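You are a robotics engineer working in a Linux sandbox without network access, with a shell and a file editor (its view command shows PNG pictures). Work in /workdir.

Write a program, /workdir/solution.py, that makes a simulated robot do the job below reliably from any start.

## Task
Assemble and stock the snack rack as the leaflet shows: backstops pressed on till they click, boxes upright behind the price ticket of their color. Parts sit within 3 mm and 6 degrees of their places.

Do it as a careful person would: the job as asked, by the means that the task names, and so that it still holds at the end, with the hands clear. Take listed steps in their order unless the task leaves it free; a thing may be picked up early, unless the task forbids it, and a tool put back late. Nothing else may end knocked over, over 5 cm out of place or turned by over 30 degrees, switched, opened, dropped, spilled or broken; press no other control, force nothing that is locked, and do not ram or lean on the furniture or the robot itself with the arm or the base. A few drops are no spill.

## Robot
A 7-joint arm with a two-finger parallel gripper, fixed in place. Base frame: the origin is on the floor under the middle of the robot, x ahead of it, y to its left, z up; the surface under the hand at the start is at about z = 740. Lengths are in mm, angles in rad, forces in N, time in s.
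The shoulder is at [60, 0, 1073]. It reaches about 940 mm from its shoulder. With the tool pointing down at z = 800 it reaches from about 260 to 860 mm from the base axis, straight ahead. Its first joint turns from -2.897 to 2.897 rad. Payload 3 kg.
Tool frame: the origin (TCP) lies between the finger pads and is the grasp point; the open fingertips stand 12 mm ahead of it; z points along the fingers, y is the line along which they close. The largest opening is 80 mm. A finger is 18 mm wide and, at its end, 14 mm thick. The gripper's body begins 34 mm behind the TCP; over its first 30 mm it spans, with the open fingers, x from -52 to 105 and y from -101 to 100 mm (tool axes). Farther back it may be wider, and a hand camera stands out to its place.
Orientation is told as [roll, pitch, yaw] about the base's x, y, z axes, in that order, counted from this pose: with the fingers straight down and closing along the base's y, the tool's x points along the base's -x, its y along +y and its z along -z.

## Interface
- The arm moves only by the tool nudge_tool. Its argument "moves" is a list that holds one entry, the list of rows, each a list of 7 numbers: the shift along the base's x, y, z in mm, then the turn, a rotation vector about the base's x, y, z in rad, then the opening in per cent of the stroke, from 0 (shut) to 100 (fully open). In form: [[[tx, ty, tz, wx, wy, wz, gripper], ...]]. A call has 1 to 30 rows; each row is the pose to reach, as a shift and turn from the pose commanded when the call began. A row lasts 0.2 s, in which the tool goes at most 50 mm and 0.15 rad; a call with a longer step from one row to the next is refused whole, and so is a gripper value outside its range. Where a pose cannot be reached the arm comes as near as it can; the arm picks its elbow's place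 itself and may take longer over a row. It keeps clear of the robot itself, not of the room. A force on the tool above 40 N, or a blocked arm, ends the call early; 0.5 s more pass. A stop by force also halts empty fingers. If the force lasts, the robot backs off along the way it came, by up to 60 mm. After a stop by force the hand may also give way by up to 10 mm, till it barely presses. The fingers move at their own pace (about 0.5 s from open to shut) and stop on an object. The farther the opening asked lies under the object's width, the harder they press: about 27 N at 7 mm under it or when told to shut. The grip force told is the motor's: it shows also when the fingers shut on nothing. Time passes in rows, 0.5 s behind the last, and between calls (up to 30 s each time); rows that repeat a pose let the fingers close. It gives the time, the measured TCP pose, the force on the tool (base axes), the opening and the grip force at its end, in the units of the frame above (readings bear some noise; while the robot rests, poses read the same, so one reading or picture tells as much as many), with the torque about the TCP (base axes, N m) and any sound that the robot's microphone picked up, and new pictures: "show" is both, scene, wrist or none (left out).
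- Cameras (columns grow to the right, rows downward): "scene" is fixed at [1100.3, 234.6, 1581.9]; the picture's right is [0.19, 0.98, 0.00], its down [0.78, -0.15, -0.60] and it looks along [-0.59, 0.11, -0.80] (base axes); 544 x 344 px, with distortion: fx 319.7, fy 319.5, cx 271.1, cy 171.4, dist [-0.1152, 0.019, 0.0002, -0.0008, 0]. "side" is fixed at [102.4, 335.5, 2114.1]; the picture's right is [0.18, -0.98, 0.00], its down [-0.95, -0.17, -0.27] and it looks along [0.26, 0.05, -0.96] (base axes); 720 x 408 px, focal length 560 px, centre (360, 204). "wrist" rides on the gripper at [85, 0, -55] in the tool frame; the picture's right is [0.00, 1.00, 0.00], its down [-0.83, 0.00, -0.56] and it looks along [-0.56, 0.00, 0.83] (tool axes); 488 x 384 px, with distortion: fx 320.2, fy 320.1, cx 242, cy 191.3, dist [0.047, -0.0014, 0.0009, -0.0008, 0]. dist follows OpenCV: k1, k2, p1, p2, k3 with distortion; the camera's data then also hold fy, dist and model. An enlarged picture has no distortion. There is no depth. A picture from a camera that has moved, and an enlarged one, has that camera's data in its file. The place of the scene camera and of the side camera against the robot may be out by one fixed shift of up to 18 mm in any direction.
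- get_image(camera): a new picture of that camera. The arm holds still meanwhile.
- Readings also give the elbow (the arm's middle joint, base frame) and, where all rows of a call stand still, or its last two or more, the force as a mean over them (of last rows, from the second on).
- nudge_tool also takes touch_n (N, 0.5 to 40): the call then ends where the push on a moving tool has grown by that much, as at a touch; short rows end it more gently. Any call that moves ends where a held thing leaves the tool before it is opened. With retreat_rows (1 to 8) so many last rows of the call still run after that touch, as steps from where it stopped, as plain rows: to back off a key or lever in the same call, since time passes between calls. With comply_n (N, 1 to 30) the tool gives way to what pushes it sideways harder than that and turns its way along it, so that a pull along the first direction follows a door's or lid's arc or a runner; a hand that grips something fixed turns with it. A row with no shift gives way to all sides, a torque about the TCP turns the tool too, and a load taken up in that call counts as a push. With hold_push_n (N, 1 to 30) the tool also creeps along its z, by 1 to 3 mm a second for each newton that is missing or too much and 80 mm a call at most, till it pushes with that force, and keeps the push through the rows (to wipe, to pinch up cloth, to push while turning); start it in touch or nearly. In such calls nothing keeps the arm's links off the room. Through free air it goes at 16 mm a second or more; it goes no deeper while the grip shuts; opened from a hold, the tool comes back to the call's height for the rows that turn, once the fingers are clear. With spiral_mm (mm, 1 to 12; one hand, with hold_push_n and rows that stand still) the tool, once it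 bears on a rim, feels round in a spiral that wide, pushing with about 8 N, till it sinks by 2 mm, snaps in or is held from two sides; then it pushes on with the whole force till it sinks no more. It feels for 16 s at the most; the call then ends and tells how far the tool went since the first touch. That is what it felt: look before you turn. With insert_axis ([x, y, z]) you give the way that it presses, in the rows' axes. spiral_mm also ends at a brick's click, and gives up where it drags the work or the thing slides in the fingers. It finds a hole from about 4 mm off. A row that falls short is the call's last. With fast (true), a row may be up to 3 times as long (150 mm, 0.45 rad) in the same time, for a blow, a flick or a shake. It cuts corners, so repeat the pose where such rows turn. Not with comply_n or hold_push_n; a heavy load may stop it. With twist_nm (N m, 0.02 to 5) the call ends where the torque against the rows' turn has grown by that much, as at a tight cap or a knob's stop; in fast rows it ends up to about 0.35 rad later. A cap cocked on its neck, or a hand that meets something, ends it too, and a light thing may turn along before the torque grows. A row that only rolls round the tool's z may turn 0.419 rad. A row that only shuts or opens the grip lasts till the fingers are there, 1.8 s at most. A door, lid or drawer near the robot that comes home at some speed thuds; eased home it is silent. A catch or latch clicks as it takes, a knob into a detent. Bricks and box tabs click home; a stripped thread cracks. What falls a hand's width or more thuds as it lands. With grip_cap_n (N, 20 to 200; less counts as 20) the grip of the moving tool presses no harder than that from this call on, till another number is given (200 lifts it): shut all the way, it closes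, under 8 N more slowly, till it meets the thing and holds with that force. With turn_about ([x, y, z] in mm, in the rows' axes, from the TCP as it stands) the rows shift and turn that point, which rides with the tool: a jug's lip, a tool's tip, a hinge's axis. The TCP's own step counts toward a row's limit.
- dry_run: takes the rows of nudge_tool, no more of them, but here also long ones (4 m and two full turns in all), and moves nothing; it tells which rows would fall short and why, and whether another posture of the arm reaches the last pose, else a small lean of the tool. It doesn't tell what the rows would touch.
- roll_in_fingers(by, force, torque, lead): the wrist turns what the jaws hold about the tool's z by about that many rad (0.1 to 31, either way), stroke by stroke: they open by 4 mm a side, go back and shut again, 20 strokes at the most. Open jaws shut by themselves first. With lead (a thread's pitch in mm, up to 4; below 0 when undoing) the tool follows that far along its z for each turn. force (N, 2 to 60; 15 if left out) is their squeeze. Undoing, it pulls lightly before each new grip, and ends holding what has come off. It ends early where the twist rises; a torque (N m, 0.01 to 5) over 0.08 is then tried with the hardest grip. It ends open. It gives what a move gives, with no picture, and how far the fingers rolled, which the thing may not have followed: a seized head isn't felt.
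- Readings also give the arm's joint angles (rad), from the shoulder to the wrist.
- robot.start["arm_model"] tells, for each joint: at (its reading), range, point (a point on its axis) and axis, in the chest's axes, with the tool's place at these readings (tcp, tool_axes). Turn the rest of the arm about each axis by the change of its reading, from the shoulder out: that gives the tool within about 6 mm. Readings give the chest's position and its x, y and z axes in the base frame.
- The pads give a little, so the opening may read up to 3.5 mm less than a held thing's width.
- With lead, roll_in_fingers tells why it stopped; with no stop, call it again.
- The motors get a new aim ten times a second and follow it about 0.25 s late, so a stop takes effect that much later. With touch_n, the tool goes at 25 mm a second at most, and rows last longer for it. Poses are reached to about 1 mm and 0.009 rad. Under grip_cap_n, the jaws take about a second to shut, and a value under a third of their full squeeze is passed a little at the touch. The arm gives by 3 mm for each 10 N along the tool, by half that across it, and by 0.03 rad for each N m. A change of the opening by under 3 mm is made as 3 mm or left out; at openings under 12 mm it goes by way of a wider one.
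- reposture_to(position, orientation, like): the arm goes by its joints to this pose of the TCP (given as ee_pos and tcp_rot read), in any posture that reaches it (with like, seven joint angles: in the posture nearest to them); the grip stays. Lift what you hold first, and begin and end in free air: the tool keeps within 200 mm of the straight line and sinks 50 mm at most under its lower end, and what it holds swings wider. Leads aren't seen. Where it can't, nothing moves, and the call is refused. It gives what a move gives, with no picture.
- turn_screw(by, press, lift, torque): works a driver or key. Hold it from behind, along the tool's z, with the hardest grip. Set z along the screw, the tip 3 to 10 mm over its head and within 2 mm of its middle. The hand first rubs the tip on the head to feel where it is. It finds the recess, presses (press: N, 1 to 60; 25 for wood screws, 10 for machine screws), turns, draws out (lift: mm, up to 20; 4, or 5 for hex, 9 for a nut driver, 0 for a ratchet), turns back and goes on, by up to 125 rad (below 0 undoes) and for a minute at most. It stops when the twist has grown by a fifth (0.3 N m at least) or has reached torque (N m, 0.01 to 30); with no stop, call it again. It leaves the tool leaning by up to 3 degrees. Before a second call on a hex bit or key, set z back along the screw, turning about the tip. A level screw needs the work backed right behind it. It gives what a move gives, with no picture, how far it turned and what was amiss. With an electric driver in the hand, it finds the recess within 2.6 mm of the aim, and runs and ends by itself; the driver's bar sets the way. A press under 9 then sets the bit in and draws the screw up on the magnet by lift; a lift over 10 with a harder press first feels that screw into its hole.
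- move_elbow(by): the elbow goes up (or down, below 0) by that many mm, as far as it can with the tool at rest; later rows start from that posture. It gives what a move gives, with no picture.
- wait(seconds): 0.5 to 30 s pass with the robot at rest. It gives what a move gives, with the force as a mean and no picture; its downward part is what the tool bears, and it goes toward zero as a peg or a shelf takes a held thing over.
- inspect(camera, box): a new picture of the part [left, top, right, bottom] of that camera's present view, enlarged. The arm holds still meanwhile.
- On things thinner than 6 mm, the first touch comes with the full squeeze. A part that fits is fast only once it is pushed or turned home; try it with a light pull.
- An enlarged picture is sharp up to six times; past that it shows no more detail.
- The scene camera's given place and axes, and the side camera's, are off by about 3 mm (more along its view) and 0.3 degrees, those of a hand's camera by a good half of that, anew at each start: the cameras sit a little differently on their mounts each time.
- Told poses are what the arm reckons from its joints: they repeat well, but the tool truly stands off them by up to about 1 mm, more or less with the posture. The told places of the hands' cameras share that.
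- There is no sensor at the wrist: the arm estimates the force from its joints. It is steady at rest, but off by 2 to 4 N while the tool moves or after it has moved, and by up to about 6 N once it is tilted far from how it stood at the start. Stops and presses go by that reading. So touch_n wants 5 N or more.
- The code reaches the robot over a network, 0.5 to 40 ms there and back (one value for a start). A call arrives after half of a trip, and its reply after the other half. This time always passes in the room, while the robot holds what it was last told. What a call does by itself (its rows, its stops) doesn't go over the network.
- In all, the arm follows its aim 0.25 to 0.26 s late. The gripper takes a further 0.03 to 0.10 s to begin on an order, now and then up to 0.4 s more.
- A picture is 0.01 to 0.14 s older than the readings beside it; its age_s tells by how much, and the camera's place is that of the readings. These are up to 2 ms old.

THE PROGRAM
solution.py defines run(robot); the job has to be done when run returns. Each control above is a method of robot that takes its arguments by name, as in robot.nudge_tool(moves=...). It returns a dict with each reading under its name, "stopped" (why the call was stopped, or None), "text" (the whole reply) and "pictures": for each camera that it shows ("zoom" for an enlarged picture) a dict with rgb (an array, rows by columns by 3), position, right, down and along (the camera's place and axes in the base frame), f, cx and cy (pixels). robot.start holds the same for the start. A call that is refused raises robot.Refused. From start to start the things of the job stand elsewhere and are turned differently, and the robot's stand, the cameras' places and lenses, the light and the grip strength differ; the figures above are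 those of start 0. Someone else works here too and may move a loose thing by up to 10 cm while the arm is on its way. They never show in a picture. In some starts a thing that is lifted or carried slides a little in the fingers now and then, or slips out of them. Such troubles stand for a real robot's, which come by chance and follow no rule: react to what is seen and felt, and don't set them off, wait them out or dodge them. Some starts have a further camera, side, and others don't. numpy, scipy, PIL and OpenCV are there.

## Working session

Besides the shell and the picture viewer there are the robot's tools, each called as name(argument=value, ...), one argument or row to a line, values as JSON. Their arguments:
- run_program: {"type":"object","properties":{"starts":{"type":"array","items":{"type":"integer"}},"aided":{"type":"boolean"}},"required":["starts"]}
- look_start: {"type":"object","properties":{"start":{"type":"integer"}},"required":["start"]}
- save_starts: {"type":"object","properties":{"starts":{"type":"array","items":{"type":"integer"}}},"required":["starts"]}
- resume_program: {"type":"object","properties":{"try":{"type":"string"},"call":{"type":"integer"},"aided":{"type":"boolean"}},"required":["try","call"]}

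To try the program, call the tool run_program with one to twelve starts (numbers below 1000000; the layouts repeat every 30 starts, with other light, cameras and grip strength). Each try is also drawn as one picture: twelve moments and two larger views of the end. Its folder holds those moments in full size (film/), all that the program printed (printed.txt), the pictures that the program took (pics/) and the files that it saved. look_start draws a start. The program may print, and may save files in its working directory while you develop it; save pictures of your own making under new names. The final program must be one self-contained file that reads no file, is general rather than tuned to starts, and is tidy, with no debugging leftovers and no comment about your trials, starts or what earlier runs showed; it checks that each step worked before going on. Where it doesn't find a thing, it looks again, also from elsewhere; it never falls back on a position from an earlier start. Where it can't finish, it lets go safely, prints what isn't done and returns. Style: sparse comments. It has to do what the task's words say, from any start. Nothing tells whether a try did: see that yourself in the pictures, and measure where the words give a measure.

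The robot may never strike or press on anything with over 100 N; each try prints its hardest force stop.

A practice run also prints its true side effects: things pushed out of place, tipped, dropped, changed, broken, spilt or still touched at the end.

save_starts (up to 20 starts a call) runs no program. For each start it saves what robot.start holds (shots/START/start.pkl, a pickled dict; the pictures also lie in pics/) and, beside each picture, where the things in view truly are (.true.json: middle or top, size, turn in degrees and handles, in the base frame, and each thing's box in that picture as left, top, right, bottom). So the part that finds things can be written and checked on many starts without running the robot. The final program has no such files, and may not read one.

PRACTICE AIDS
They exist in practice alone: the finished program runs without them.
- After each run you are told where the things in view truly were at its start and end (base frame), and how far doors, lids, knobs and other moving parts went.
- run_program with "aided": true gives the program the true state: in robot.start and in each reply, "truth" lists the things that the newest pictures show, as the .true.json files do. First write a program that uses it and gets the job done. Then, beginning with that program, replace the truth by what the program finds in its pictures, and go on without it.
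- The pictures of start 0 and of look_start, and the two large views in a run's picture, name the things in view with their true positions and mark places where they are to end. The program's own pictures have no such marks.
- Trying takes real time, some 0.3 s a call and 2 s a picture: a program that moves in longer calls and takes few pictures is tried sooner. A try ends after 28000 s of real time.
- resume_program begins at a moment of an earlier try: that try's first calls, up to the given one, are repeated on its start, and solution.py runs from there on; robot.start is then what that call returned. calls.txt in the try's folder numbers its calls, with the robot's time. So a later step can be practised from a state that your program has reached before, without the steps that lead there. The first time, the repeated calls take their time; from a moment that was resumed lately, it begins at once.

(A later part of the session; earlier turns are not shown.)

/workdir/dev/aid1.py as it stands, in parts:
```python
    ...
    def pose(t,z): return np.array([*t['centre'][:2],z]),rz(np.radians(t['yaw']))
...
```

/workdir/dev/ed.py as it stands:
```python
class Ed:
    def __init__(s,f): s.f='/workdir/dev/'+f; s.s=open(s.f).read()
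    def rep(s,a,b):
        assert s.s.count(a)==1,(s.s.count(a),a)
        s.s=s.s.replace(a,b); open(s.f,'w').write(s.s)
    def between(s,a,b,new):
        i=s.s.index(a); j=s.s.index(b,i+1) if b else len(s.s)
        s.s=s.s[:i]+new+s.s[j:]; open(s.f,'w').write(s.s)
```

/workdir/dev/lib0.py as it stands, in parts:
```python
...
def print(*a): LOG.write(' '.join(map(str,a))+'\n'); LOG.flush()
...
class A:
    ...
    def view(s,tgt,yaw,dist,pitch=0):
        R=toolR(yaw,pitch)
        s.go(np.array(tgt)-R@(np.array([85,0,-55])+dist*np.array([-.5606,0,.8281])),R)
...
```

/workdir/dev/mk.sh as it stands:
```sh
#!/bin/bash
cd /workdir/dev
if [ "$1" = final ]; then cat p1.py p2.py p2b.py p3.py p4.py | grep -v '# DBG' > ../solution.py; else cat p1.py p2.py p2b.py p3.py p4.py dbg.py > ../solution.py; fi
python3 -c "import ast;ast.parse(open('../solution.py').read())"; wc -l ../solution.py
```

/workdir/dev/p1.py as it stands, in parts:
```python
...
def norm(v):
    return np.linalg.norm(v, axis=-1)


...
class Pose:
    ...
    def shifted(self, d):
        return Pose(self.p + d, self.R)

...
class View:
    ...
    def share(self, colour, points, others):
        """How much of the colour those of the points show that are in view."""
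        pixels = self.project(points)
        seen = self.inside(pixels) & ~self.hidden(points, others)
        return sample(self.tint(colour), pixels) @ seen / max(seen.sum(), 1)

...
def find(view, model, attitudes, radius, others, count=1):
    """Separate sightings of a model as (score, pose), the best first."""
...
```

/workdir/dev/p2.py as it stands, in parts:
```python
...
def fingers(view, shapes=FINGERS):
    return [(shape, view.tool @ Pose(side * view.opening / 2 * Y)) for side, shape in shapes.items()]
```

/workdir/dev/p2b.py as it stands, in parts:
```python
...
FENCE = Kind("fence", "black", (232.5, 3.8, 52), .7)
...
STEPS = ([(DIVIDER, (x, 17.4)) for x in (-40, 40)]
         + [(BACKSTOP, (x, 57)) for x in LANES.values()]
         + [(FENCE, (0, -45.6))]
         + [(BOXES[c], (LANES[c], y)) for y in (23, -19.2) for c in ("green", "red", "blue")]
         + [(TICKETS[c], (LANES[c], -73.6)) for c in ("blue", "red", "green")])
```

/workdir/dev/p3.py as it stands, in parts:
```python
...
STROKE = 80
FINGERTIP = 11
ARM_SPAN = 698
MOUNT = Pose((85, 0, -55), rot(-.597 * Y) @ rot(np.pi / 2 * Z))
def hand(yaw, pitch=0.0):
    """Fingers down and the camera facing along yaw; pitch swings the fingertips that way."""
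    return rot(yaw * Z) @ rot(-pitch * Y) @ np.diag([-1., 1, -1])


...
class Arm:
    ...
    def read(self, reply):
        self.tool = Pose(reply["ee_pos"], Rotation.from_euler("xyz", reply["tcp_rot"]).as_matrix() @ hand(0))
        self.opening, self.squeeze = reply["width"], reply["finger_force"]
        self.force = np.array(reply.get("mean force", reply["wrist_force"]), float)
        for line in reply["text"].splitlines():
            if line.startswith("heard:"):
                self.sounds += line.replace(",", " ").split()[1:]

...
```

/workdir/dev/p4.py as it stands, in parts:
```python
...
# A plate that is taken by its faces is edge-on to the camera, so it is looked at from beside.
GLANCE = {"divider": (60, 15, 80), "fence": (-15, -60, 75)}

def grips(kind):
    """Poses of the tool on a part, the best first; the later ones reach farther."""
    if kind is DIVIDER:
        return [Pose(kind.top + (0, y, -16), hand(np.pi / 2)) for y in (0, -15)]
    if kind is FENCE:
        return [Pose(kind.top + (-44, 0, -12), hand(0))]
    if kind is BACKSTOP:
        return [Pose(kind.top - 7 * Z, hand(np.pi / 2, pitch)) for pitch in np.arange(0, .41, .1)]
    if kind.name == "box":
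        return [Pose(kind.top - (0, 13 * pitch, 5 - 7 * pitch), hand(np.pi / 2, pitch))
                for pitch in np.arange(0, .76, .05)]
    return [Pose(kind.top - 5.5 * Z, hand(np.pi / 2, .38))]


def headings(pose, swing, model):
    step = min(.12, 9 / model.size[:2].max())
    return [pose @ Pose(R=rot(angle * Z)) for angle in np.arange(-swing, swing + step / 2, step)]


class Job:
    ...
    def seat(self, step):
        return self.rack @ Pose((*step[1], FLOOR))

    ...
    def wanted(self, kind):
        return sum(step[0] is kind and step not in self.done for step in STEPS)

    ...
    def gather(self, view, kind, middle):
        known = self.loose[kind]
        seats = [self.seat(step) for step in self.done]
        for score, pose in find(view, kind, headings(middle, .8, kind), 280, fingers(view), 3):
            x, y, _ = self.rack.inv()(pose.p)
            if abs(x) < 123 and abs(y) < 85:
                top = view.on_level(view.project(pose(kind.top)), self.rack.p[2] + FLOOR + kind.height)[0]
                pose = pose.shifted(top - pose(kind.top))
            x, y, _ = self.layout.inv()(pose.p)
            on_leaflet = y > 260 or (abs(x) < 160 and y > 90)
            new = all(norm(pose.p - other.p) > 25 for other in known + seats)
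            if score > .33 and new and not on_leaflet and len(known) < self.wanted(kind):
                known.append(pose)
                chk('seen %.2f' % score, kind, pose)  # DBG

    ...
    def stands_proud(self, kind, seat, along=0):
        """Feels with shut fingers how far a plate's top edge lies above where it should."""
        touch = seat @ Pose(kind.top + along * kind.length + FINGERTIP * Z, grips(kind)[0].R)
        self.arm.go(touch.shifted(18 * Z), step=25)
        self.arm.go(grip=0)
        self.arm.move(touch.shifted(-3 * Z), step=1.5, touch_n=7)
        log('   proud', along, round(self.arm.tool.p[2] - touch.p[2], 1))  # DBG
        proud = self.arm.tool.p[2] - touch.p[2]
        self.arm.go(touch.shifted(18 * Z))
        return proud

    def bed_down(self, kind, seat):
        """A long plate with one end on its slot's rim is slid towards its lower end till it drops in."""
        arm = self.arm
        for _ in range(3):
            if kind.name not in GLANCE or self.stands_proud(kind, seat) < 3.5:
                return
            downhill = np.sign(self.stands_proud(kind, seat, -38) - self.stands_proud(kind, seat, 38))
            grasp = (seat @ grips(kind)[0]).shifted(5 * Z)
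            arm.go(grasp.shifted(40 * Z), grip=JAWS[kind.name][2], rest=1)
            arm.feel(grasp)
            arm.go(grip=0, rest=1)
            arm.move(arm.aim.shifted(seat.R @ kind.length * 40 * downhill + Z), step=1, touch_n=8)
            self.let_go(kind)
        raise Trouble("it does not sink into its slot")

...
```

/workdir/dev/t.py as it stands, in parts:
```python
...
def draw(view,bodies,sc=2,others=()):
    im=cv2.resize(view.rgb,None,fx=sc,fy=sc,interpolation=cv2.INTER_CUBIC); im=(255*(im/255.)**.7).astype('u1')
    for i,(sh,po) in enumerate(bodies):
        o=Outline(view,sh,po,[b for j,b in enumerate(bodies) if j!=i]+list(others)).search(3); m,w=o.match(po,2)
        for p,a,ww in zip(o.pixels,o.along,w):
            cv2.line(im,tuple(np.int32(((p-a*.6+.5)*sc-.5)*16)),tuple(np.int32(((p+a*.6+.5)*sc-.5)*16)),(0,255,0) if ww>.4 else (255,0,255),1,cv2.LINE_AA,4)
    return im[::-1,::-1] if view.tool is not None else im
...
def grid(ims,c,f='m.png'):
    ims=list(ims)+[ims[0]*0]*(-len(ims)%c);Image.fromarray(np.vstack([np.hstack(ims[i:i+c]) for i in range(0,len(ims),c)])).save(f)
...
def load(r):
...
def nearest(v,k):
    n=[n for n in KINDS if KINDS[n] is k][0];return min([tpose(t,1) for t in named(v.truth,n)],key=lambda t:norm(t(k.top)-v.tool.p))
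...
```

```bash
cd /workdir; grep -n -m1 -B12 -A3 "passed its limit" runs/014_start3/log.txt | sed 's/  */ /g' | cut -c1-170; grep -n -m1 -B10 "short 30" runs/014_start3/log.txt | sed 's/  */ /g' | cut -c1-170; ls runs/014_start3/film; cat > /tmp/b.py <<'E'
exec(open('dev/t.py').read())
V,B=load('runs/014_start3');W=[v for v in V if v.step.startswith('fence') and 'track' in v.tag]
grid([draw(v,[],1) for v in W[2:4]]+[cv2.resize(np.array(Image.open(f).convert('RGB')),(488,384)) for f in sorted(glob.glob('runs/014_start3/film/*'))[6:10]],3)
E
python3 /tmp/b.py
```

```text
118- #82 t=117 4 [ 0. 0. 45.] g0.0 [697.2, 271.5, 828.5] F [-0.7, 0.9, 0.9] w 4.0 23.5 
119- #83 pic 19 wrist
120- held 0.88 slid -0.0 fence err [ 1.2 -1.2 -0.4] yaw 0.0 tilt 0.3/0
121- #84 t=120 14 [-328. 112.8 83.6] g0.0 [369.1, 384.8, 912.6] F [-1.9, -1.1, -1.2] w 4.0 24.1 
122- #85 pic 20 wrist
123- held 0.83 slid -0.0 fence err [ 1.4 -0.3 -0.4] yaw -0.8 tilt 0.3/0
124- track 0.72 base err [ 1.6 0.6 -0.3] yaw 0.0 tilt 0.0/0
125- #86 t=122 5 [ -0.1 -0.2 -91.3] g0.0 [369.6, 384.1, 822.3] F [-1.5, -2.2, 5.6] w 4.0 24.3 
126- #87 pic 21 wrist
127- held 0.79 slid 0.0 fence err [ 0.9 -0.5 0.3] yaw -0.9 tilt 0.6/0
128- track 0.71 base err [ 1.8 0.8 -0.2] yaw 0.1 tilt 0.0/0
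129- #88 t=122 1 [ 7.8 -9.4 -11.9] g0.0 [371.8, 381.2, 820.9] F [-22.2, 7.1, 28.6] w 4.0 23.9 
130: #89 t=123 1 [ 3.7 -3.9 -7.3] g0.0 [372.4, 381.4, 822.0] F [-8.8, -3.3, 15.6] w 4.0 24.4 ['stopped in row 1: the force on the tool passed its limit at 48 N (the ']
131-TROUBLE stopped in row 1: the force on the tool passed its limit at 48 N (the readings are from after the stop)
132- #90 t=127 15 [ 325.6 -109.2 91. ] g0.0 [698.3, 272.2, 910.6] F [-2.3, -0.1, 0.9] w 4.0 24.2 
133- #91 t=128 5 [ 0. 0. -110.7] g0.0 [698.3, 272.5, 800.3] F [-1.0, 0.1, 3.0] w 4.0 24.4 
226- #157 t=229 5 [ -0.2 0.2 -91.3] g0.0 [370.6, 383.7, 822.6] F [-1.8, 0.5, 1.0] w 4.0 23.4 
227- #158 pic 33 wrist
228- held 0.73 slid 0.0 fence err [ 1.5 -0.4 0.3] yaw 0.0 tilt 0.3/0
229- track 0.69 base err [ 1.8 0.6 -0.2] yaw 0.1 tilt 0.0/0
230- #159 t=230 1 [ 0.2 -0.2 -11.9] g0.0 [370.0, 384.4, 820.9] F [-8.4, -4.9, 25.8] w 4.0 23.6 
231- #160 t=231 24 [ 0. 0. -19.] g0.0 {'touch_n': 5.5} [369.6, 384.7, 822.1] F [-3.8, -3.2, 5.5] w 4.0 24.0 ['stopped in row 4: the force on the tool changed by as much a
232- #161 t=232 1 [-0.5 0.4 0.5] g0.0 [369.9, 384.5, 822.3] F [-2.4, -1.6, 4.3] w 4.0 24.0 
233- #162 t=233 30 [ 0. 0. -23.5] g0.0 {'touch_n': 5.5} [369.7, 384.8, 822.5] F [-3.2, -1.2, 2.7] w 4.0 24.0 ['stopped in row 4: the force on the tool changed by as much 
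234- #163 t=234 1 [0.1 0.1 0.5] g0.0 [369.8, 384.7, 822.6] F [-2.9, -0.8, 1.3] w 4.0 23.6 
235- #164 t=235 30 [ 0. 0. -23.8] g0.0 {'touch_n': 5.5} [369.5, 384.8, 822.6] F [-2.0, -0.2, 0.9] w 4.0 23.7 ['stopped in row 4: the force on the tool changed by as much 
236: short 30.4 fence err [ 1.3 0.5 -30.2] yaw 0.1 tilt 0.0/0
00_0s.png
01_13s.png
02_41s.png
03_59s.png
04_77s.png
05_96s.png
06_122s.png
07_144s.png
08_173s.png
09_207s.png
10_258s.png
11_301s.png
```

View /workdir/m.png

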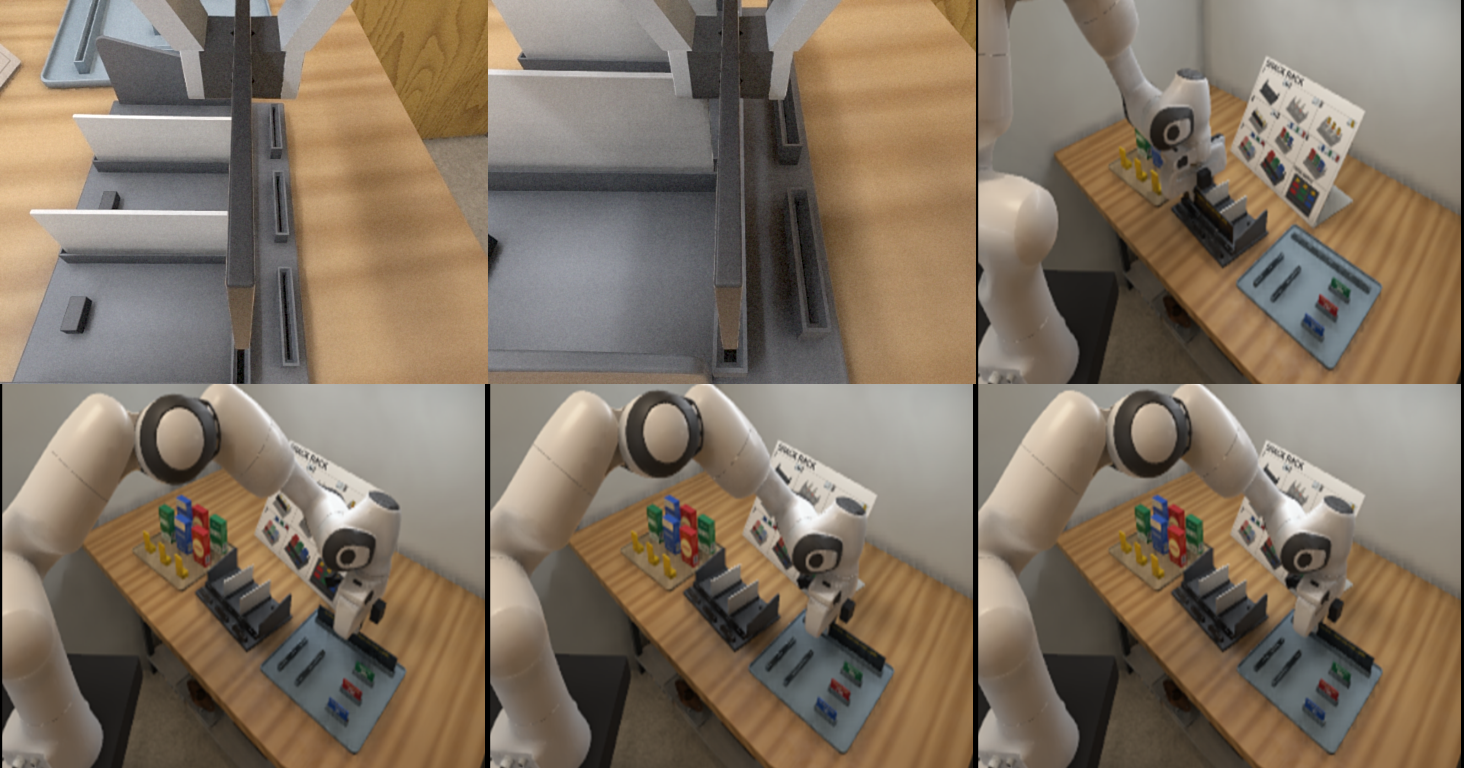

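```bash
cd /workdir; python3 - <<'E'
import sys; sys.path.insert(0,'dev')
from ed import Ed
e=Ed('p4.py')
e.rep('"fence": (-15, -60, 75)','"fence": (-55, -60, 75)')
e.rep('''        return [Pose(kind.top + (-44, 0, -12), hand(0))]''','''        return [Pose(kind.top + (x, 0, -12), hand(0)) for x in (0, -20)]''')
e.rep('''            downhill = np.sign(self.stands_proud(kind, seat, -38) - self.stands_proud(kind, seat, 38))''','''            downhill = np.sign(self.stands_proud(kind, seat, -.3) - self.stands_proud(kind, seat, .3))''')
e.rep("kind.top + along * kind.length + FINGERTIP","kind.top + along * kind.length * kind.size + FINGERTIP")
e.rep('''                pose = pose.shifted(top - pose(kind.top))
''','''                pose = pose.shifted(top - pose(kind.top))
                if kind.plate and all(norm(pose.p - self.seat(step).p) > 15 for step in STEPS if step[0] is kind):
                    continue
''')
e.rep('''            if score > .33 and new and not on_leaflet and len(known) < self.wanted(kind):''','''            solid = kind is not FENCE or view.share(kind.colour, pose(kind.face), fingers(view)) > .45
            if score > .33 and new and solid and not on_leaflet and len(known) < self.wanted(kind):''')
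e=Ed('p3.py'); e.rep("FINGERTIP = 11\n","FINGERTIP = 12.5\n")
E
cat > /tmp/b.py <<'E'
exec(open('dev/t.py').read())
o=[]
for r in sorted(glob.glob('runs/01[0-4]*')):
    if not os.path.exists(r+'/cal.pkl'): continue
    V,B=load(r)
    for v in V:
        if 'seen' in v.tag and 'fence err' in v.tag:
            s,p=find(v,FENCE,headings(B@Pose((315,-20,4)),.8,FENCE),280,fingers(v),3)[0]
            o.append('%.2f'%v.share('black',p(FENCE.face),fingers(v))+('!' if norm(p.p-nearest(v,FENCE).p)>50 else ''))
print(o)
E
python3 /tmp/b.py; bash dev/mk.sh
```

```text
['0.93', '0.88', '0.79', '0.77', '0.89', '0.80', '0.78', '0.87', '0.88', '0.89', '0.80', '0.48!', '0.35!', '0.92', '0.92', '0.89', '0.76', '0.81', '0.96']
1094 ../solution.py
```

```bash
cd /workdir; sed -i 's/fingers(view)) > .45/fingers(view)) > .58/' dev/p4.py; bash dev/mk.sh
```

```text
1094 ../solution.py
```

run_program(
  starts=[44,49,35,16,17,20,21,24,26,27,28,29],
  aided=true,
)

```text
start 44: the program ran to its end; ended at 430 s after 331 calls; force stops 0; side effects: none; picture: runs/015_start44/film.png
truly, at the start (base frame, mm): snack rack base middle [641.0, 377.0, 780.0], turned -48.0 degrees; front fence middle [897.0, 214.0, 770.0], turned -37.0 degrees; lane divider middle [739.0, 171.0, 773.0], turned -37.0 degrees; lane divider middle [783.0, 138.0, 773.0], turned -37.0 degrees; red price ticket middle [876.0, 79.0, 762.0], turned -37.0 degrees; green price ticket middle [913.0, 127.0, 762.0], turned -37.0 degrees; blue price ticket middle [840.0, 31.0, 762.0], turned -37.0 degrees; box of raisins middle [440.0, 639.0, 794.0], turned -44.0 degrees; box of raisins middle [450.0, 519.0, 794.0], turned -44.0 degrees; box of mints middle [505.0, 577.0, 794.0], turned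 -44.0 degrees; box of mints middle [320.0, 644.0, 794.0], turned -44.0 degrees; box of almonds middle [376.0, 702.0, 794.0], turned -44.0 degrees; box of almonds middle [385.0, 582.0, 794.0], turned -44.0 degrees; backstop middle [263.0, 582.0, 776.0], turned -44.0 degrees; backstop middle [326.0, 520.0, 776.0], turned -44.0 degrees; backstop middle [389.0, 459.0, 776.0], turned -44.0 degrees
truly, at the end (base frame, mm): snack rack base middle [641.0, 377.0, 780.0], turned -48.0 degrees; front fence middle [608.0, 347.0, 778.0], turned -48.0 degrees; lane divider middle [628.0, 419.0, 781.0], turned -48.0 degrees; lane divider middle [682.0, 360.0, 781.0], turned -48.0 degrees; red price ticket middle [533.0, 388.0, 770.0], turned -48.0 degrees; green price ticket middle [587.0, 329.0, 770.0], turned -48.0 degrees; blue price ticket middle [641.0, 269.0, 770.0], turned -48.0 degrees; box of raisins middle [574.0, 424.0, 802.0], turned -48.0 degrees; box of raisins middle [605.0, 453.0, 802.0], turned -48.0 degrees; box of mints middle [627.0, 365.0, 802.0], turned -48.0 degrees; box of mints middle [658.0, 392.0, 802.0], turned -48.0 degrees; box of almonds middle [681.0, 305.0, 802.0], turned -48.0 degrees; box of almonds middle [712.0, 334.0, 802.0], turned -48.0 degrees; backstop middle [630.0, 475.0, 784.0], turned -48.0 degrees; backstop middle [684.0, 416.0, 784.0], turned -48.0 degrees; backstop middle [737.0, 356.0, 784.0], turned -48.0 degrees
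The rack is assembled and stocked.

start 49: the program ran to its end; ended at 474 s after 376 calls; force stops 0; side effects: none; picture: runs/015_start49/film.png
truly, at the start (base frame, mm): snack rack base middle [592.0, 427.0, 780.0], turned -46.0 degrees; front fence middle [901.0, 259.0, 770.0], turned -44.0 degrees; lane divider middle [739.0, 234.0, 773.0], turned -44.0 degrees; lane divider middle [778.0, 196.0, 773.0], turned -44.0 degrees; red price ticket middle [865.0, 127.0, 762.0], turned -44.0 degrees; green price ticket middle [906.0, 171.0, 762.0], turned -44.0 degrees; blue price ticket middle [823.0, 84.0, 762.0], turned -44.0 degrees; box of raisins middle [435.0, 704.0, 794.0], turned -50.0 degrees; box of raisins middle [432.0, 584.0, 794.0], turned -50.0 degrees; box of mints middle [493.0, 635.0, 794.0], turned -50.0 degrees; box of mints middle [315.0, 721.0, 794.0], turned -50.0 degrees; box of almonds middle [377.0, 773.0, 794.0], turned -50.0 degrees; box of almonds middle [374.0, 652.0, 794.0], turned -50.0 degrees; backstop middle [252.0, 665.0, 776.0], turned -50.0 degrees; backstop middle [309.0, 598.0, 776.0], turned -50.0 degrees; backstop middle [365.0, 530.0, 776.0], turned -50.0 degrees
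truly, at the end (base frame, mm): snack rack base middle [592.0, 427.0, 780.0], turned -46.0 degrees; front fence middle [560.0, 395.0, 778.0], turned -46.0 degrees; lane divider middle [577.0, 468.0, 781.0], turned -46.0 degrees; lane divider middle [633.0, 411.0, 781.0], turned -46.0 degrees; red price ticket middle [484.0, 433.0, 770.0], turned -46.0 degrees; green price ticket middle [541.0, 376.0, 770.0], turned -46.0 degrees; blue price ticket middle [596.0, 319.0, 770.0], turned -46.0 degrees; box of raisins middle [523.0, 471.0, 802.0], turned -46.0 degrees; box of raisins middle [553.0, 500.0, 802.0], turned -46.0 degrees; box of mints middle [578.0, 413.0, 802.0], turned -46.0 degrees; box of mints middle [609.0, 443.0, 802.0], turned -46.0 degrees; box of almonds middle [635.0, 356.0, 802.0], turned -46.0 degrees; box of almonds middle [665.0, 385.0, 802.0], turned -46.0 degrees; backstop middle [577.0, 524.0, 784.0], turned -46.0 degrees; backstop middle [633.0, 467.0, 784.0], turned -46.0 degrees; backstop middle [689.0, 409.0, 784.0], turned -46.0 degrees
The rack is assembled and stocked.

start 35: the program ran to its end; ended at 575 s after 470 calls; force stops 0; side effects: none; picture: runs/015_start35/film.png
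truly, at the start (base frame, mm): snack rack base middle [617.0, 351.0, 780.0], turned -42.0 degrees; front fence middle [890.0, 198.0, 770.0], turned -40.0 degrees; lane divider middle [730.0, 164.0, 773.0], turned -40.0 degrees; lane divider middle [771.0, 129.0, 773.0], turned -40.0 degrees; red price ticket middle [862.0, 65.0, 762.0], turned -40.0 degrees; green price ticket middle [901.0, 111.0, 762.0], turned -40.0 degrees; blue price ticket middle [823.0, 19.0, 762.0], turned -40.0 degrees; box of raisins middle [452.0, 633.0, 794.0], turned -60.0 degrees; box of raisins middle [428.0, 515.0, 794.0], turned -60.0 degrees; box of mints middle [497.0, 555.0, 794.0], turned -60.0 degrees; box of mints middle [338.0, 671.0, 794.0], turned -60.0 degrees; box of almonds middle [407.0, 711.0, 794.0], turned -60.0 degrees; box of almonds middle [383.0, 593.0, 794.0], turned -60.0 degrees; backstop middle [266.0, 627.0, 776.0], turned -60.0 degrees; backstop middle [309.0, 551.0, 776.0], turned -60.0 degrees; backstop middle [353.0, 474.0, 776.0], turned -60.0 degrees
truly, at the end (base frame, mm): snack rack base middle [617.0, 351.0, 780.0], turned -42.0 degrees; front fence middle [588.0, 318.0, 778.0], turned -42.0 degrees; lane divider middle [600.0, 391.0, 781.0], turned -42.0 degrees; lane divider middle [659.0, 338.0, 781.0], turned -42.0 degrees; red price ticket middle [509.0, 350.0, 770.0], turned -42.0 degrees; blue price ticket middle [629.0, 243.0, 770.0], turned -42.0 degrees; box of raisins middle [545.0, 391.0, 802.0], turned -42.0 degrees; box of raisins middle [573.0, 422.0, 802.0], turned -42.0 degrees; box of mints middle [605.0, 338.0, 802.0], turned -41.0 degrees; box of mints middle [633.0, 368.0, 802.0], turned -43.0 degrees; box of almonds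 middle [664.0, 283.0, 802.0], turned -41.0 degrees; box of almonds middle [693.0, 316.0, 802.0], turned -42.0 degrees; backstop middle [596.0, 447.0, 784.0], turned -42.0 degrees; backstop middle [655.0, 394.0, 784.0], turned -42.0 degrees; backstop middle [715.0, 340.0, 784.0], turned -42.0 degrees; rack parts tray middle [829.0, 129.0, 749.0], turned -41.0 degrees
The rack is assembled and stocked.

start 16: the program ran to its end; ended at 508 s after 374 calls; force stops 0; side effects: none; picture: runs/015_start16/film.png
truly, at the start (base frame, mm): snack rack base middle [600.0, 403.0, 780.0], turned -48.0 degrees; front fence middle [872.0, 263.0, 770.0], turned -36.0 degrees; lane divider middle [715.0, 216.0, 773.0], turned -36.0 degrees; lane divider middle [760.0, 184.0, 773.0], turned -36.0 degrees; red price ticket middle [855.0, 128.0, 762.0], turned -36.0 degrees; green price ticket middle [890.0, 176.0, 762.0], turned -36.0 degrees; blue price ticket middle [819.0, 79.0, 762.0], turned -36.0 degrees; box of raisins middle [443.0, 694.0, 794.0], turned -47.0 degrees; box of raisins middle [445.0, 573.0, 794.0], turned -47.0 degrees; box of mints middle [504.0, 627.0, 794.0], turned -47.0 degrees; box of mints middle [323.0, 706.0, 794.0], turned -47.0 degrees; box of almonds middle [382.0, 760.0, 794.0], turned -47.0 degrees; box of almonds middle [384.0, 640.0, 794.0], turned -47.0 degrees; backstop middle [262.0, 647.0, 776.0], turned -47.0 degrees; backstop middle [322.0, 582.0, 776.0], turned -47.0 degrees; backstop middle [381.0, 517.0, 776.0], turned -47.0 degrees
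truly, at the end (base frame, mm): snack rack base middle [601.0, 403.0, 780.0], turned -48.0 degrees; front fence middle [567.0, 373.0, 778.0], turned -48.0 degrees; lane divider middle [587.0, 445.0, 781.0], turned -48.0 degrees; lane divider middle [641.0, 385.0, 781.0], turned -48.0 degrees; red price ticket middle [853.0, 128.0, 762.0], turned -37.0 degrees; green price ticket middle [888.0, 176.0, 762.0], turned -37.0 degrees; blue price ticket middle [817.0, 80.0, 762.0], turned -37.0 degrees; box of raisins middle [533.0, 450.0, 802.0], turned -48.0 degrees; box of raisins middle [564.0, 478.0, 802.0], turned -48.0 degrees; box of mints middle [586.0, 391.0, 802.0], turned -49.0 degrees; box of mints middle [618.0, 419.0, 802.0], turned -48.0 degrees; box of almonds middle [350.0, 672.0, 758.0], turned -12.0 degrees; box of almonds middle [672.0, 359.0, 802.0], turned -48.0 degrees; backstop middle [589.0, 500.0, 784.0], turned -48.0 degrees; backstop middle [643.0, 441.0, 784.0], turned -48.0 degrees; backstop middle [696.0, 381.0, 784.0], turned -48.0 degrees
could not fit the blue box: it could not be made out
not done: blue box at x = 80, y = -19.2; blue ticket at x = 80, y = -73.6; red ticket at x = -80, y = -73.6; green ticket at x = 0, y = -73.6

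start 17: the program ran to its end; ended at 467 s after 364 calls; force stops 0; side effects: none; picture: runs/015_start17/film.png
truly, at the start (base frame, mm): snack rack base middle [623.0, 455.0, 780.0], turned -43.0 degrees; front fence middle [866.0, 278.0, 770.0], turned -33.0 degrees; lane divider middle [712.0, 223.0, 773.0], turned -33.0 degrees; lane divider middle [758.0, 193.0, 773.0], turned -33.0 degrees; red price ticket middle [856.0, 142.0, 762.0], turned -33.0 degrees; green price ticket middle [888.0, 193.0, 762.0], turned -33.0 degrees; blue price ticket middle [823.0, 92.0, 762.0], turned -33.0 degrees; box of raisins middle [444.0, 709.0, 794.0], turned -41.0 degrees; box of raisins middle [460.0, 590.0, 794.0], turned -41.0 degrees; box of mints middle [513.0, 650.0, 794.0], turned -41.0 degrees; box of mints middle [324.0, 707.0, 794.0], turned -41.0 degrees; box of almonds middle [376.0, 768.0, 794.0], turned -41.0 degrees; box of almonds middle [392.0, 649.0, 794.0], turned -41.0 degrees; backstop middle [270.0, 642.0, 776.0], turned -41.0 degrees; backstop middle [337.0, 584.0, 776.0], turned -41.0 degrees; backstop middle [403.0, 527.0, 776.0], turned -41.0 degrees
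truly, at the end (base frame, mm): snack rack base middle [623.0, 455.0, 780.0], turned -43.0 degrees; front fence middle [592.0, 421.0, 778.0], turned -43.0 degrees; lane divider middle [606.0, 495.0, 781.0], turned -43.0 degrees; lane divider middle [664.0, 441.0, 781.0], turned -43.0 degrees; red price ticket middle [515.0, 455.0, 770.0], turned -43.0 degrees; green price ticket middle [573.0, 401.0, 770.0], turned -43.0 degrees; blue price ticket middle [632.0, 347.0, 770.0], turned -43.0 degrees; box of raisins middle [551.0, 494.0, 802.0], turned -43.0 degrees; box of raisins middle [580.0, 526.0, 802.0], turned -43.0 degrees; box of mints middle [610.0, 441.0, 802.0], turned -43.0 degrees; box of mints middle [639.0, 472.0, 802.0], turned -43.0 degrees; box of almonds middle [668.0, 385.0, 802.0], turned -43.0 degrees; box of almonds middle [698.0, 418.0, 802.0], turned -43.0 degrees; backstop middle [603.0, 551.0, 784.0], turned -43.0 degrees; backstop middle [662.0, 496.0, 784.0], turned -43.0 degrees; backstop middle [720.0, 442.0, 784.0], turned -43.0 degrees
The rack is assembled and stocked.

start 20: the program ran to its end; ended at 519 s after 411 calls; force stops 0; side effects: none; picture: runs/015_start20/film.png
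truly, at the start (base frame, mm): snack rack base middle [508.0, 470.0, 780.0], turned -48.0 degrees; front fence middle [805.0, 323.0, 770.0], turned -45.0 degrees; lane divider middle [642.0, 301.0, 773.0], turned -45.0 degrees; lane divider middle [682.0, 262.0, 773.0], turned -45.0 degrees; red price ticket middle [767.0, 192.0, 762.0], turned -45.0 degrees; green price ticket middle [809.0, 234.0, 762.0], turned -45.0 degrees; blue price ticket middle [725.0, 149.0, 762.0], turned -45.0 degrees; box of raisins middle [337.0, 732.0, 794.0], turned -52.0 degrees; box of raisins middle [329.0, 612.0, 794.0], turned -52.0 degrees; box of mints middle [392.0, 661.0, 794.0], turned -52.0 degrees; box of mints middle [218.0, 753.0, 794.0], turned -52.0 degrees; box of almonds middle [281.0, 803.0, 794.0], turned -52.0 degrees; box of almonds middle [274.0, 683.0, 794.0], turned -52.0 degrees; backstop middle [153.0, 699.0, 776.0], turned -52.0 degrees; backstop middle [207.0, 630.0, 776.0], turned -52.0 degrees; backstop middle [261.0, 561.0, 776.0], turned -52.0 degrees
truly, at the end (base frame, mm): snack rack base middle [508.0, 470.0, 780.0], turned -48.0 degrees; front fence middle [475.0, 440.0, 778.0], turned -48.0 degrees; lane divider middle [495.0, 512.0, 781.0], turned -48.0 degrees; lane divider middle [548.0, 452.0, 781.0], turned -48.0 degrees; red price ticket middle [401.0, 481.0, 770.0], turned -48.0 degrees; green price ticket middle [454.0, 421.0, 770.0], turned -48.0 degrees; blue price ticket middle [507.0, 361.0, 770.0], turned -48.0 degrees; box of raisins middle [439.0, 517.0, 802.0], turned -49.0 degrees; box of raisins middle [472.0, 546.0, 802.0], turned -48.0 degrees; box of mints middle [493.0, 457.0, 802.0], turned -48.0 degrees; box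 of mints middle [525.0, 486.0, 802.0], turned -48.0 degrees; box of almonds middle [547.0, 398.0, 802.0], turned -48.0 degrees; box of almonds middle [578.0, 425.0, 802.0], turned -48.0 degrees; backstop middle [497.0, 567.0, 784.0], turned -48.0 degrees; backstop middle [550.0, 508.0, 784.0], turned -48.0 degrees; backstop middle [604.0, 448.0, 784.0], turned -48.0 degrees
The rack is assembled and stocked.

start 21: the program ran to its end; ended at 451 s after 345 calls; force stops 0; side effects: none; picture: runs/015_start21/film.png
truly, at the start (base frame, mm): snack rack base middle [579.0, 385.0, 780.0], turned -42.0 degrees; front fence middle [855.0, 236.0, 770.0], turned -38.0 degrees; lane divider middle [696.0, 194.0, 773.0], turned -38.0 degrees; lane divider middle [740.0, 160.0, 773.0], turned -38.0 degrees; red price ticket middle [833.0, 101.0, 762.0], turned -38.0 degrees; green price ticket middle [870.0, 148.0, 762.0], turned -38.0 degrees; blue price ticket middle [796.0, 54.0, 762.0], turned -38.0 degrees; box of raisins middle [416.0, 673.0, 794.0], turned -44.0 degrees; box of raisins middle [425.0, 553.0, 794.0], turned -44.0 degrees; box of mints middle [481.0, 611.0, 794.0], turned -44.0 degrees; box of mints middle [296.0, 678.0, 794.0], turned -44.0 degrees; box of almonds middle [352.0, 736.0, 794.0], turned -44.0 degrees; box of almonds middle [361.0, 616.0, 794.0], turned -44.0 degrees; backstop middle [238.0, 616.0, 776.0], turned -44.0 degrees; backstop middle [302.0, 555.0, 776.0], turned -44.0 degrees; backstop middle [365.0, 493.0, 776.0], turned -44.0 degrees
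truly, at the end (base frame, mm): snack rack base middle [579.0, 385.0, 780.0], turned -42.0 degrees; front fence middle [549.0, 352.0, 778.0], turned -42.0 degrees; lane divider middle [563.0, 425.0, 781.0], turned -42.0 degrees; lane divider middle [621.0, 371.0, 781.0], turned -42.0 degrees; red price ticket middle [471.0, 385.0, 770.0], turned -42.0 degrees; green price ticket middle [530.0, 331.0, 770.0], turned -42.0 degrees; blue price ticket middle [589.0, 277.0, 770.0], turned -42.0 degrees; box of raisins middle [507.0, 424.0, 802.0], turned -43.0 degrees; box of raisins middle [535.0, 456.0, 802.0], turned -43.0 degrees; box of mints middle [567.0, 371.0, 802.0], turned -43.0 degrees; box of mints middle [594.0, 402.0, 802.0], turned -42.0 degrees; box of almonds middle [625.0, 317.0, 802.0], turned -42.0 degrees; box of almonds middle [654.0, 349.0, 802.0], turned -42.0 degrees; backstop middle [558.0, 481.0, 784.0], turned -43.0 degrees; backstop middle [618.0, 427.0, 784.0], turned -42.0 degrees; backstop middle [677.0, 373.0, 784.0], turned -42.0 degrees
The rack is assembled and stocked.

start 24: the program ran to its end; ended at 431 s after 335 calls; force stops 0; side effects: none; picture: runs/015_start24/film.png
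truly, at the start (base frame, mm): snack rack base middle [579.0, 413.0, 780.0], turned -42.0 degrees; front fence middle [877.0, 242.0, 770.0], turned -53.0 degrees; lane divider middle [713.0, 243.0, 773.0], turned -53.0 degrees; lane divider middle [747.0, 199.0, 773.0], turned -53.0 degrees; red price ticket middle [821.0, 118.0, 762.0], turned -53.0 degrees; green price ticket middle [869.0, 154.0, 762.0], turned -53.0 degrees; blue price ticket middle [773.0, 81.0, 762.0], turned -53.0 degrees; box of raisins middle [416.0, 674.0, 794.0], turned -47.0 degrees; box of raisins middle [419.0, 554.0, 794.0], turned -47.0 degrees; box of mints middle [477.0, 608.0, 794.0], turned -47.0 degrees; box of mints middle [296.0, 685.0, 794.0], turned -47.0 degrees; box of almonds middle [354.0, 740.0, 794.0], turned -47.0 degrees; box of almonds middle [357.0, 619.0, 794.0], turned -47.0 degrees; backstop middle [235.0, 626.0, 776.0], turned -47.0 degrees; backstop middle [295.0, 561.0, 776.0], turned -47.0 degrees; backstop middle [355.0, 497.0, 776.0], turned -47.0 degrees
truly, at the end (base frame, mm): snack rack base middle [579.0, 413.0, 780.0], turned -42.0 degrees; front fence middle [548.0, 380.0, 778.0], turned -43.0 degrees; lane divider middle [562.0, 453.0, 781.0], turned -42.0 degrees; lane divider middle [620.0, 399.0, 781.0], turned -42.0 degrees; red price ticket middle [470.0, 413.0, 770.0], turned -42.0 degrees; green price ticket middle [529.0, 359.0, 770.0], turned -42.0 degrees; blue price ticket middle [588.0, 305.0, 770.0], turned -42.0 degrees; box of raisins middle [506.0, 453.0, 802.0], turned -43.0 degrees; box of raisins middle [535.0, 484.0, 802.0], turned -43.0 degrees; box of mints middle [565.0, 400.0, 802.0], turned -42.0 degrees; box of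 mints middle [594.0, 431.0, 802.0], turned -43.0 degrees; box of almonds middle [625.0, 345.0, 802.0], turned -43.0 degrees; box of almonds middle [652.0, 376.0, 802.0], turned -42.0 degrees; backstop middle [558.0, 509.0, 784.0], turned -42.0 degrees; backstop middle [617.0, 455.0, 784.0], turned -42.0 degrees; backstop middle [676.0, 401.0, 784.0], turned -42.0 degrees
The rack is assembled and stocked.

start 26: the program ran to its end; ended at 436 s after 336 calls; force stops 0; side effects: none; picture: runs/015_start26/film.png
truly, at the start (base frame, mm): snack rack base middle [598.0, 429.0, 780.0], turned -40.0 degrees; front fence middle [853.0, 246.0, 770.0], turned -35.0 degrees; lane divider middle [697.0, 196.0, 773.0], turned -35.0 degrees; lane divider middle [742.0, 165.0, 773.0], turned -35.0 degrees; red price ticket middle [838.0, 110.0, 762.0], turned -35.0 degrees; green price ticket middle [872.0, 160.0, 762.0], turned -35.0 degrees; blue price ticket middle [804.0, 61.0, 762.0], turned -35.0 degrees; box of raisins middle [429.0, 712.0, 794.0], turned -39.0 degrees; box of raisins middle [448.0, 593.0, 794.0], turned -39.0 degrees; box of mints middle [499.0, 655.0, 794.0], turned -39.0 degrees; box of mints middle [308.0, 706.0, 794.0], turned -39.0 degrees; box of almonds middle [359.0, 768.0, 794.0], turned -39.0 degrees; box of almonds middle [378.0, 650.0, 794.0], turned -39.0 degrees; backstop middle [256.0, 639.0, 776.0], turned -39.0 degrees; backstop middle [325.0, 584.0, 776.0], turned -39.0 degrees; backstop middle [393.0, 528.0, 776.0], turned -39.0 degrees
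truly, at the end (base frame, mm): snack rack base middle [598.0, 429.0, 780.0], turned -40.0 degrees; front fence middle [569.0, 395.0, 778.0], turned -40.0 degrees; lane divider middle [580.0, 469.0, 781.0], turned -40.0 degrees; lane divider middle [640.0, 417.0, 781.0], turned -40.0 degrees; red price ticket middle [490.0, 425.0, 770.0], turned -40.0 degrees; green price ticket middle [551.0, 374.0, 770.0], turned -40.0 degrees; blue price ticket middle [612.0, 322.0, 770.0], turned -40.0 degrees; box of raisins middle [525.0, 466.0, 802.0], turned -40.0 degrees; box of raisins middle [552.0, 498.0, 802.0], turned -41.0 degrees; box of mints middle [586.0, 414.0, 802.0], turned -40.0 degrees; box of mints middle [613.0, 447.0, 802.0], turned -41.0 degrees; box of almonds middle [647.0, 362.0, 802.0], turned -41.0 degrees; box of almonds middle [674.0, 395.0, 802.0], turned -41.0 degrees; backstop middle [574.0, 525.0, 784.0], turned -40.0 degrees; backstop middle [635.0, 473.0, 784.0], turned -40.0 degrees; backstop middle [696.0, 421.0, 784.0], turned -40.0 degrees
The rack is assembled and stocked.

start 27: the program ran to its end; ended at 433 s after 335 calls; force stops 0; side effects: none; picture: runs/015_start27/film.png
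truly, at the start (base frame, mm): snack rack base middle [639.0, 365.0, 780.0], turned -48.0 degrees; front fence middle [892.0, 181.0, 770.0], turned -49.0 degrees; lane divider middle [728.0, 171.0, 773.0], turned -49.0 degrees; lane divider middle [764.0, 130.0, 773.0], turned -49.0 degrees; red price ticket middle [844.0, 53.0, 762.0], turned -49.0 degrees; green price ticket middle [889.0, 93.0, 762.0], turned -49.0 degrees; blue price ticket middle [799.0, 14.0, 762.0], turned -49.0 degrees; box of raisins middle [463.0, 626.0, 794.0], turned -53.0 degrees; box of raisins middle [454.0, 506.0, 794.0], turned -53.0 degrees; box of mints middle [517.0, 555.0, 794.0], turned -53.0 degrees; box of mints middle [344.0, 649.0, 794.0], turned -53.0 degrees; box of almonds middle [408.0, 698.0, 794.0], turned -53.0 degrees; box of almonds middle [399.0, 578.0, 794.0], turned -53.0 degrees; backstop middle [278.0, 596.0, 776.0], turned -53.0 degrees; backstop middle [331.0, 526.0, 776.0], turned -53.0 degrees; backstop middle [385.0, 456.0, 776.0], turned -53.0 degrees
truly, at the end (base frame, mm): snack rack base middle [639.0, 365.0, 780.0], turned -48.0 degrees; front fence middle [606.0, 335.0, 778.0], turned -48.0 degrees; lane divider middle [626.0, 407.0, 781.0], turned -48.0 degrees; lane divider middle [679.0, 347.0, 781.0], turned -48.0 degrees; red price ticket middle [531.0, 376.0, 770.0], turned -48.0 degrees; green price ticket middle [585.0, 316.0, 770.0], turned -48.0 degrees; blue price ticket middle [638.0, 257.0, 770.0], turned -48.0 degrees; box of raisins middle [571.0, 411.0, 802.0], turned -49.0 degrees; box of raisins middle [603.0, 440.0, 802.0], turned -48.0 degrees; box of mints middle [624.0, 351.0, 802.0], turned -48.0 degrees; box of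 mints middle [656.0, 380.0, 802.0], turned -48.0 degrees; box of almonds middle [677.0, 292.0, 802.0], turned -48.0 degrees; box of almonds middle [710.0, 321.0, 802.0], turned -48.0 degrees; backstop middle [628.0, 463.0, 784.0], turned -48.0 degrees; backstop middle [681.0, 403.0, 784.0], turned -48.0 degrees; backstop middle [735.0, 344.0, 784.0], turned -48.0 degrees
The rack is assembled and stocked.

start 28: the program ran to its end; ended at 468 s after 374 calls; force stops 0; side effects: none; picture: runs/015_start28/film.png
truly, at the start (base frame, mm): snack rack base middle [536.0, 490.0, 780.0], turned -40.0 degrees; front fence middle [796.0, 284.0, 770.0], turned -50.0 degrees; lane divider middle [632.0, 277.0, 773.0], turned -50.0 degrees; lane divider middle [667.0, 235.0, 773.0], turned -50.0 degrees; red price ticket middle [746.0, 157.0, 762.0], turned -50.0 degrees; green price ticket middle [792.0, 196.0, 762.0], turned -50.0 degrees; blue price ticket middle [700.0, 119.0, 762.0], turned -50.0 degrees; box of raisins middle [361.0, 742.0, 794.0], turned -48.0 degrees; box of raisins middle [362.0, 621.0, 794.0], turned -48.0 degrees; box of mints middle [421.0, 675.0, 794.0], turned -48.0 degrees; box of mints middle [241.0, 754.0, 794.0], turned -48.0 degrees; box of almonds middle [300.0, 808.0, 794.0], turned -48.0 degrees; box of almonds middle [302.0, 688.0, 794.0], turned -48.0 degrees; backstop middle [179.0, 696.0, 776.0], turned -48.0 degrees; backstop middle [239.0, 630.0, 776.0], turned -48.0 degrees; backstop middle [298.0, 565.0, 776.0], turned -48.0 degrees
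truly, at the end (base frame, mm): snack rack base middle [536.0, 489.0, 780.0], turned -40.0 degrees; front fence middle [507.0, 455.0, 778.0], turned -40.0 degrees; lane divider middle [517.0, 529.0, 781.0], turned -40.0 degrees; lane divider middle [578.0, 477.0, 781.0], turned -40.0 degrees; red price ticket middle [428.0, 486.0, 770.0], turned -41.0 degrees; green price ticket middle [489.0, 434.0, 770.0], turned -40.0 degrees; blue price ticket middle [550.0, 382.0, 770.0], turned -40.0 degrees; box of raisins middle [462.0, 526.0, 802.0], turned -40.0 degrees; box of raisins middle [490.0, 559.0, 802.0], turned -40.0 degrees; box of mints middle [524.0, 475.0, 802.0], turned -40.0 degrees; box of mints middle [551.0, 507.0, 802.0], turned -41.0 degrees; box of almonds middle [585.0, 423.0, 802.0], turned -40.0 degrees; box of almonds middle [613.0, 456.0, 802.0], turned -40.0 degrees; backstop middle [512.0, 585.0, 784.0], turned -41.0 degrees; backstop middle [573.0, 533.0, 784.0], turned -42.0 degrees; backstop middle [634.0, 481.0, 784.0], turned -41.0 degrees
The rack is assembled and stocked.

start 29: the program ran to its end; ended at 269 s after 196 calls; force stops 0; side effects: none; picture: runs/015_start29/film.png
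truly, at the start (base frame, mm): snack rack base middle [567.0, 393.0, 780.0], turned -48.0 degrees; front fence middle [816.0, 217.0, 770.0], turned -40.0 degrees; lane divider middle [656.0, 180.0, 773.0], turned -40.0 degrees; lane divider middle [698.0, 145.0, 773.0], turned -40.0 degrees; red price ticket middle [789.0, 83.0, 762.0], turned -40.0 degrees; green price ticket middle [828.0, 129.0, 762.0], turned -40.0 degrees; blue price ticket middle [751.0, 37.0, 762.0], turned -40.0 degrees; box of raisins middle [386.0, 647.0, 794.0], turned -39.0 degrees; box of raisins middle [404.0, 528.0, 794.0], turned -39.0 degrees; box of mints middle [455.0, 590.0, 794.0], turned -39.0 degrees; box of mints middle [265.0, 642.0, 794.0], turned -39.0 degrees; box of almonds middle [316.0, 704.0, 794.0], turned -39.0 degrees; box of almonds middle [335.0, 585.0, 794.0], turned -39.0 degrees; backstop middle [213.0, 575.0, 776.0], turned -39.0 degrees; backstop middle [281.0, 519.0, 776.0], turned -39.0 degrees; backstop middle [349.0, 463.0, 776.0], turned -39.0 degrees
truly, at the end (base frame, mm): snack rack base middle [567.0, 393.0, 780.0], turned -48.0 degrees; front fence middle [831.0, 244.0, 752.0], turned -39.0 degrees; lane divider middle [555.0, 434.0, 781.0], turned -48.0 degrees; lane divider middle [608.0, 375.0, 781.0], turned -48.0 degrees; red price ticket middle [790.0, 82.0, 762.0], turned -40.0 degrees; green price ticket middle [828.0, 128.0, 762.0], turned -40.0 degrees; blue price ticket middle [752.0, 36.0, 762.0], turned -39.0 degrees; box of raisins middle [386.0, 647.0, 794.0], turned -39.0 degrees; box of raisins middle [404.0, 528.0, 794.0], turned -39.0 degrees; box of mints middle [455.0, 590.0, 794.0], turned -39.0 degrees; box of mints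 middle [265.0, 642.0, 794.0], turned -39.0 degrees; box of almonds middle [316.0, 704.0, 794.0], turned -39.0 degrees; box of almonds middle [335.0, 585.0, 794.0], turned -39.0 degrees; backstop middle [556.0, 490.0, 784.0], turned -49.0 degrees; backstop middle [610.0, 431.0, 784.0], turned -48.0 degrees; backstop middle [663.0, 371.0, 784.0], turned -48.0 degrees
could not fit the black fence: it is not in the fingers
not done: black fence at x = 0, y = -45.6; green box at x = 0, y = 23; red box at x = -80, y = 23; blue box at x = 80, y = 23; green box at x = 0, y = -19.2; red box at x = -80, y = -19.2; blue box at x = 80, y = -19.2; blue ticket at x = 80, y = -73.6; red ticket at x = -80, y = -73.6; green ticket at x = 0, y = -73.6
```

```bash
cd /workdir; python3 dev/gr.py runs/015_* | cut -c1-260
```

```text
015_start16 ['red price ticket (-80, -73.5) [453.   76.8  -8. ] yaw11 tilt0', 'green price ticket (0, -73.5) [360.7 134.9  -8. ] yaw11 tilt0', 'box of almonds (80, -19.2) [ 0.2 42.5  0. ] yaw0 tilt0', 'blue price ticket (80, -73.5) [304.6  17.9  -8. ] yaw11 ti
      #69 backstop yellow (-80, 57): do stopped in row 3: the held thing left the tool
      #249 box red (-80, -19.2): do stopped in row 4: the held thing left the tool
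      #276 box blue (80, -19.2): do stopped in row 3: the held thing left the tool
      #296 box blue (80, -19.2): do it could not be made out
      #318 box blue (80, -19.2): do it could not be made out
      #340 box blue (80, -19.2): do it could not be made out
      #364 box blue (80, -19.2): do it could not be made out
015_start17 OK boxmax 1.6 shorts [10.7, 10.7, 10.4] real 608 cpu 18
015_start20 OK boxmax 1.3 shorts [4.0] real 654 cpu 22
      #321 box blue (80, -19.2): do it is not seen in its place
      #350 ticket blue (80, -73.6): do stopped in row 5: the held thing left the tool
015_start21 OK boxmax 0.9 shorts [] real 557 cpu 19
      #119 backstop yellow (80, 57): do stopped in row 4: the held thing left the tool
015_start24 OK boxmax 1.9 shorts [] real 549 cpu 18
015_start26 OK boxmax 0.9 shorts [] real 551 cpu 18
015_start27 OK boxmax 1.4 shorts [] real 545 cpu 19
      #167 box green (0, 23): do stopped in row 4: the held thing left the tool
015_start28 OK boxmax 1.2 shorts [4.3] real 588 cpu 19
      #247 box green (0, -19.2): do stopped in row 4: the held thing left the tool
      #272 box red (-80, -19.2): do stopped in row 4: the held thing left the tool
015_start29 ['front fence (0, -45.5) [287.4 142.  -26. ] yaw9 tilt77', 'box of raisins (-80, 23) [-129.4  -53.8   -8. ] yaw9 tilt0', 'box of raisins (-80, -19.2) [-129.4  -11.6   -8. ] yaw9 tilt0', 'red price ticket (-80, -73.5) [460.3  31.1  -8. ] yaw8 tilt0'
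      #144 fence black (0, -45.6): do stopped in row 4: the held thing left the tool
      #165 fence black (0, -45.6): do it is not in the fingers
      #172 fence black (0, -45.6): do it is not in the fingers
      #179 fence black (0, -45.6): do it is not in the fingers
      #186 fence black (0, -45.6): do it is not in the fingers
015_start35 OK boxmax 1.8 shorts [4.7, 4.8, 4.7, 4.1] real 734 cpu 22
      #257 box blue (80, 23): do it is not seen in its place
      #311 box red (-80, -19.2): do it is not seen in its place
      #347 box blue (80, -19.2): do it is not seen in its place
      #366 box blue (80, -19.2): do it is not seen in its place
      #385 box blue (80, -19.2): do it is not seen in its place
015_start44 OK boxmax 1.2 shorts [] real 539 cpu 18
015_start49 OK boxmax 1.2 shorts [] real 599 cpu 19
      #65 backstop yellow (-80, 57): do stopped in row 4: the held thing left the tool
      #128 backstop yellow (80, 57): do stopped in row 5: the held thing left the tool
      #274 box red (-80, -19.2): do it is not seen in its place
box mean [[-0.1, 0.4], [-0.0, -0.0], [-0.0, 0.2], [-0.1, 0.2], [-0.0, 0.3], [0.2, -0.3]] sd [0.5 0.7]
```

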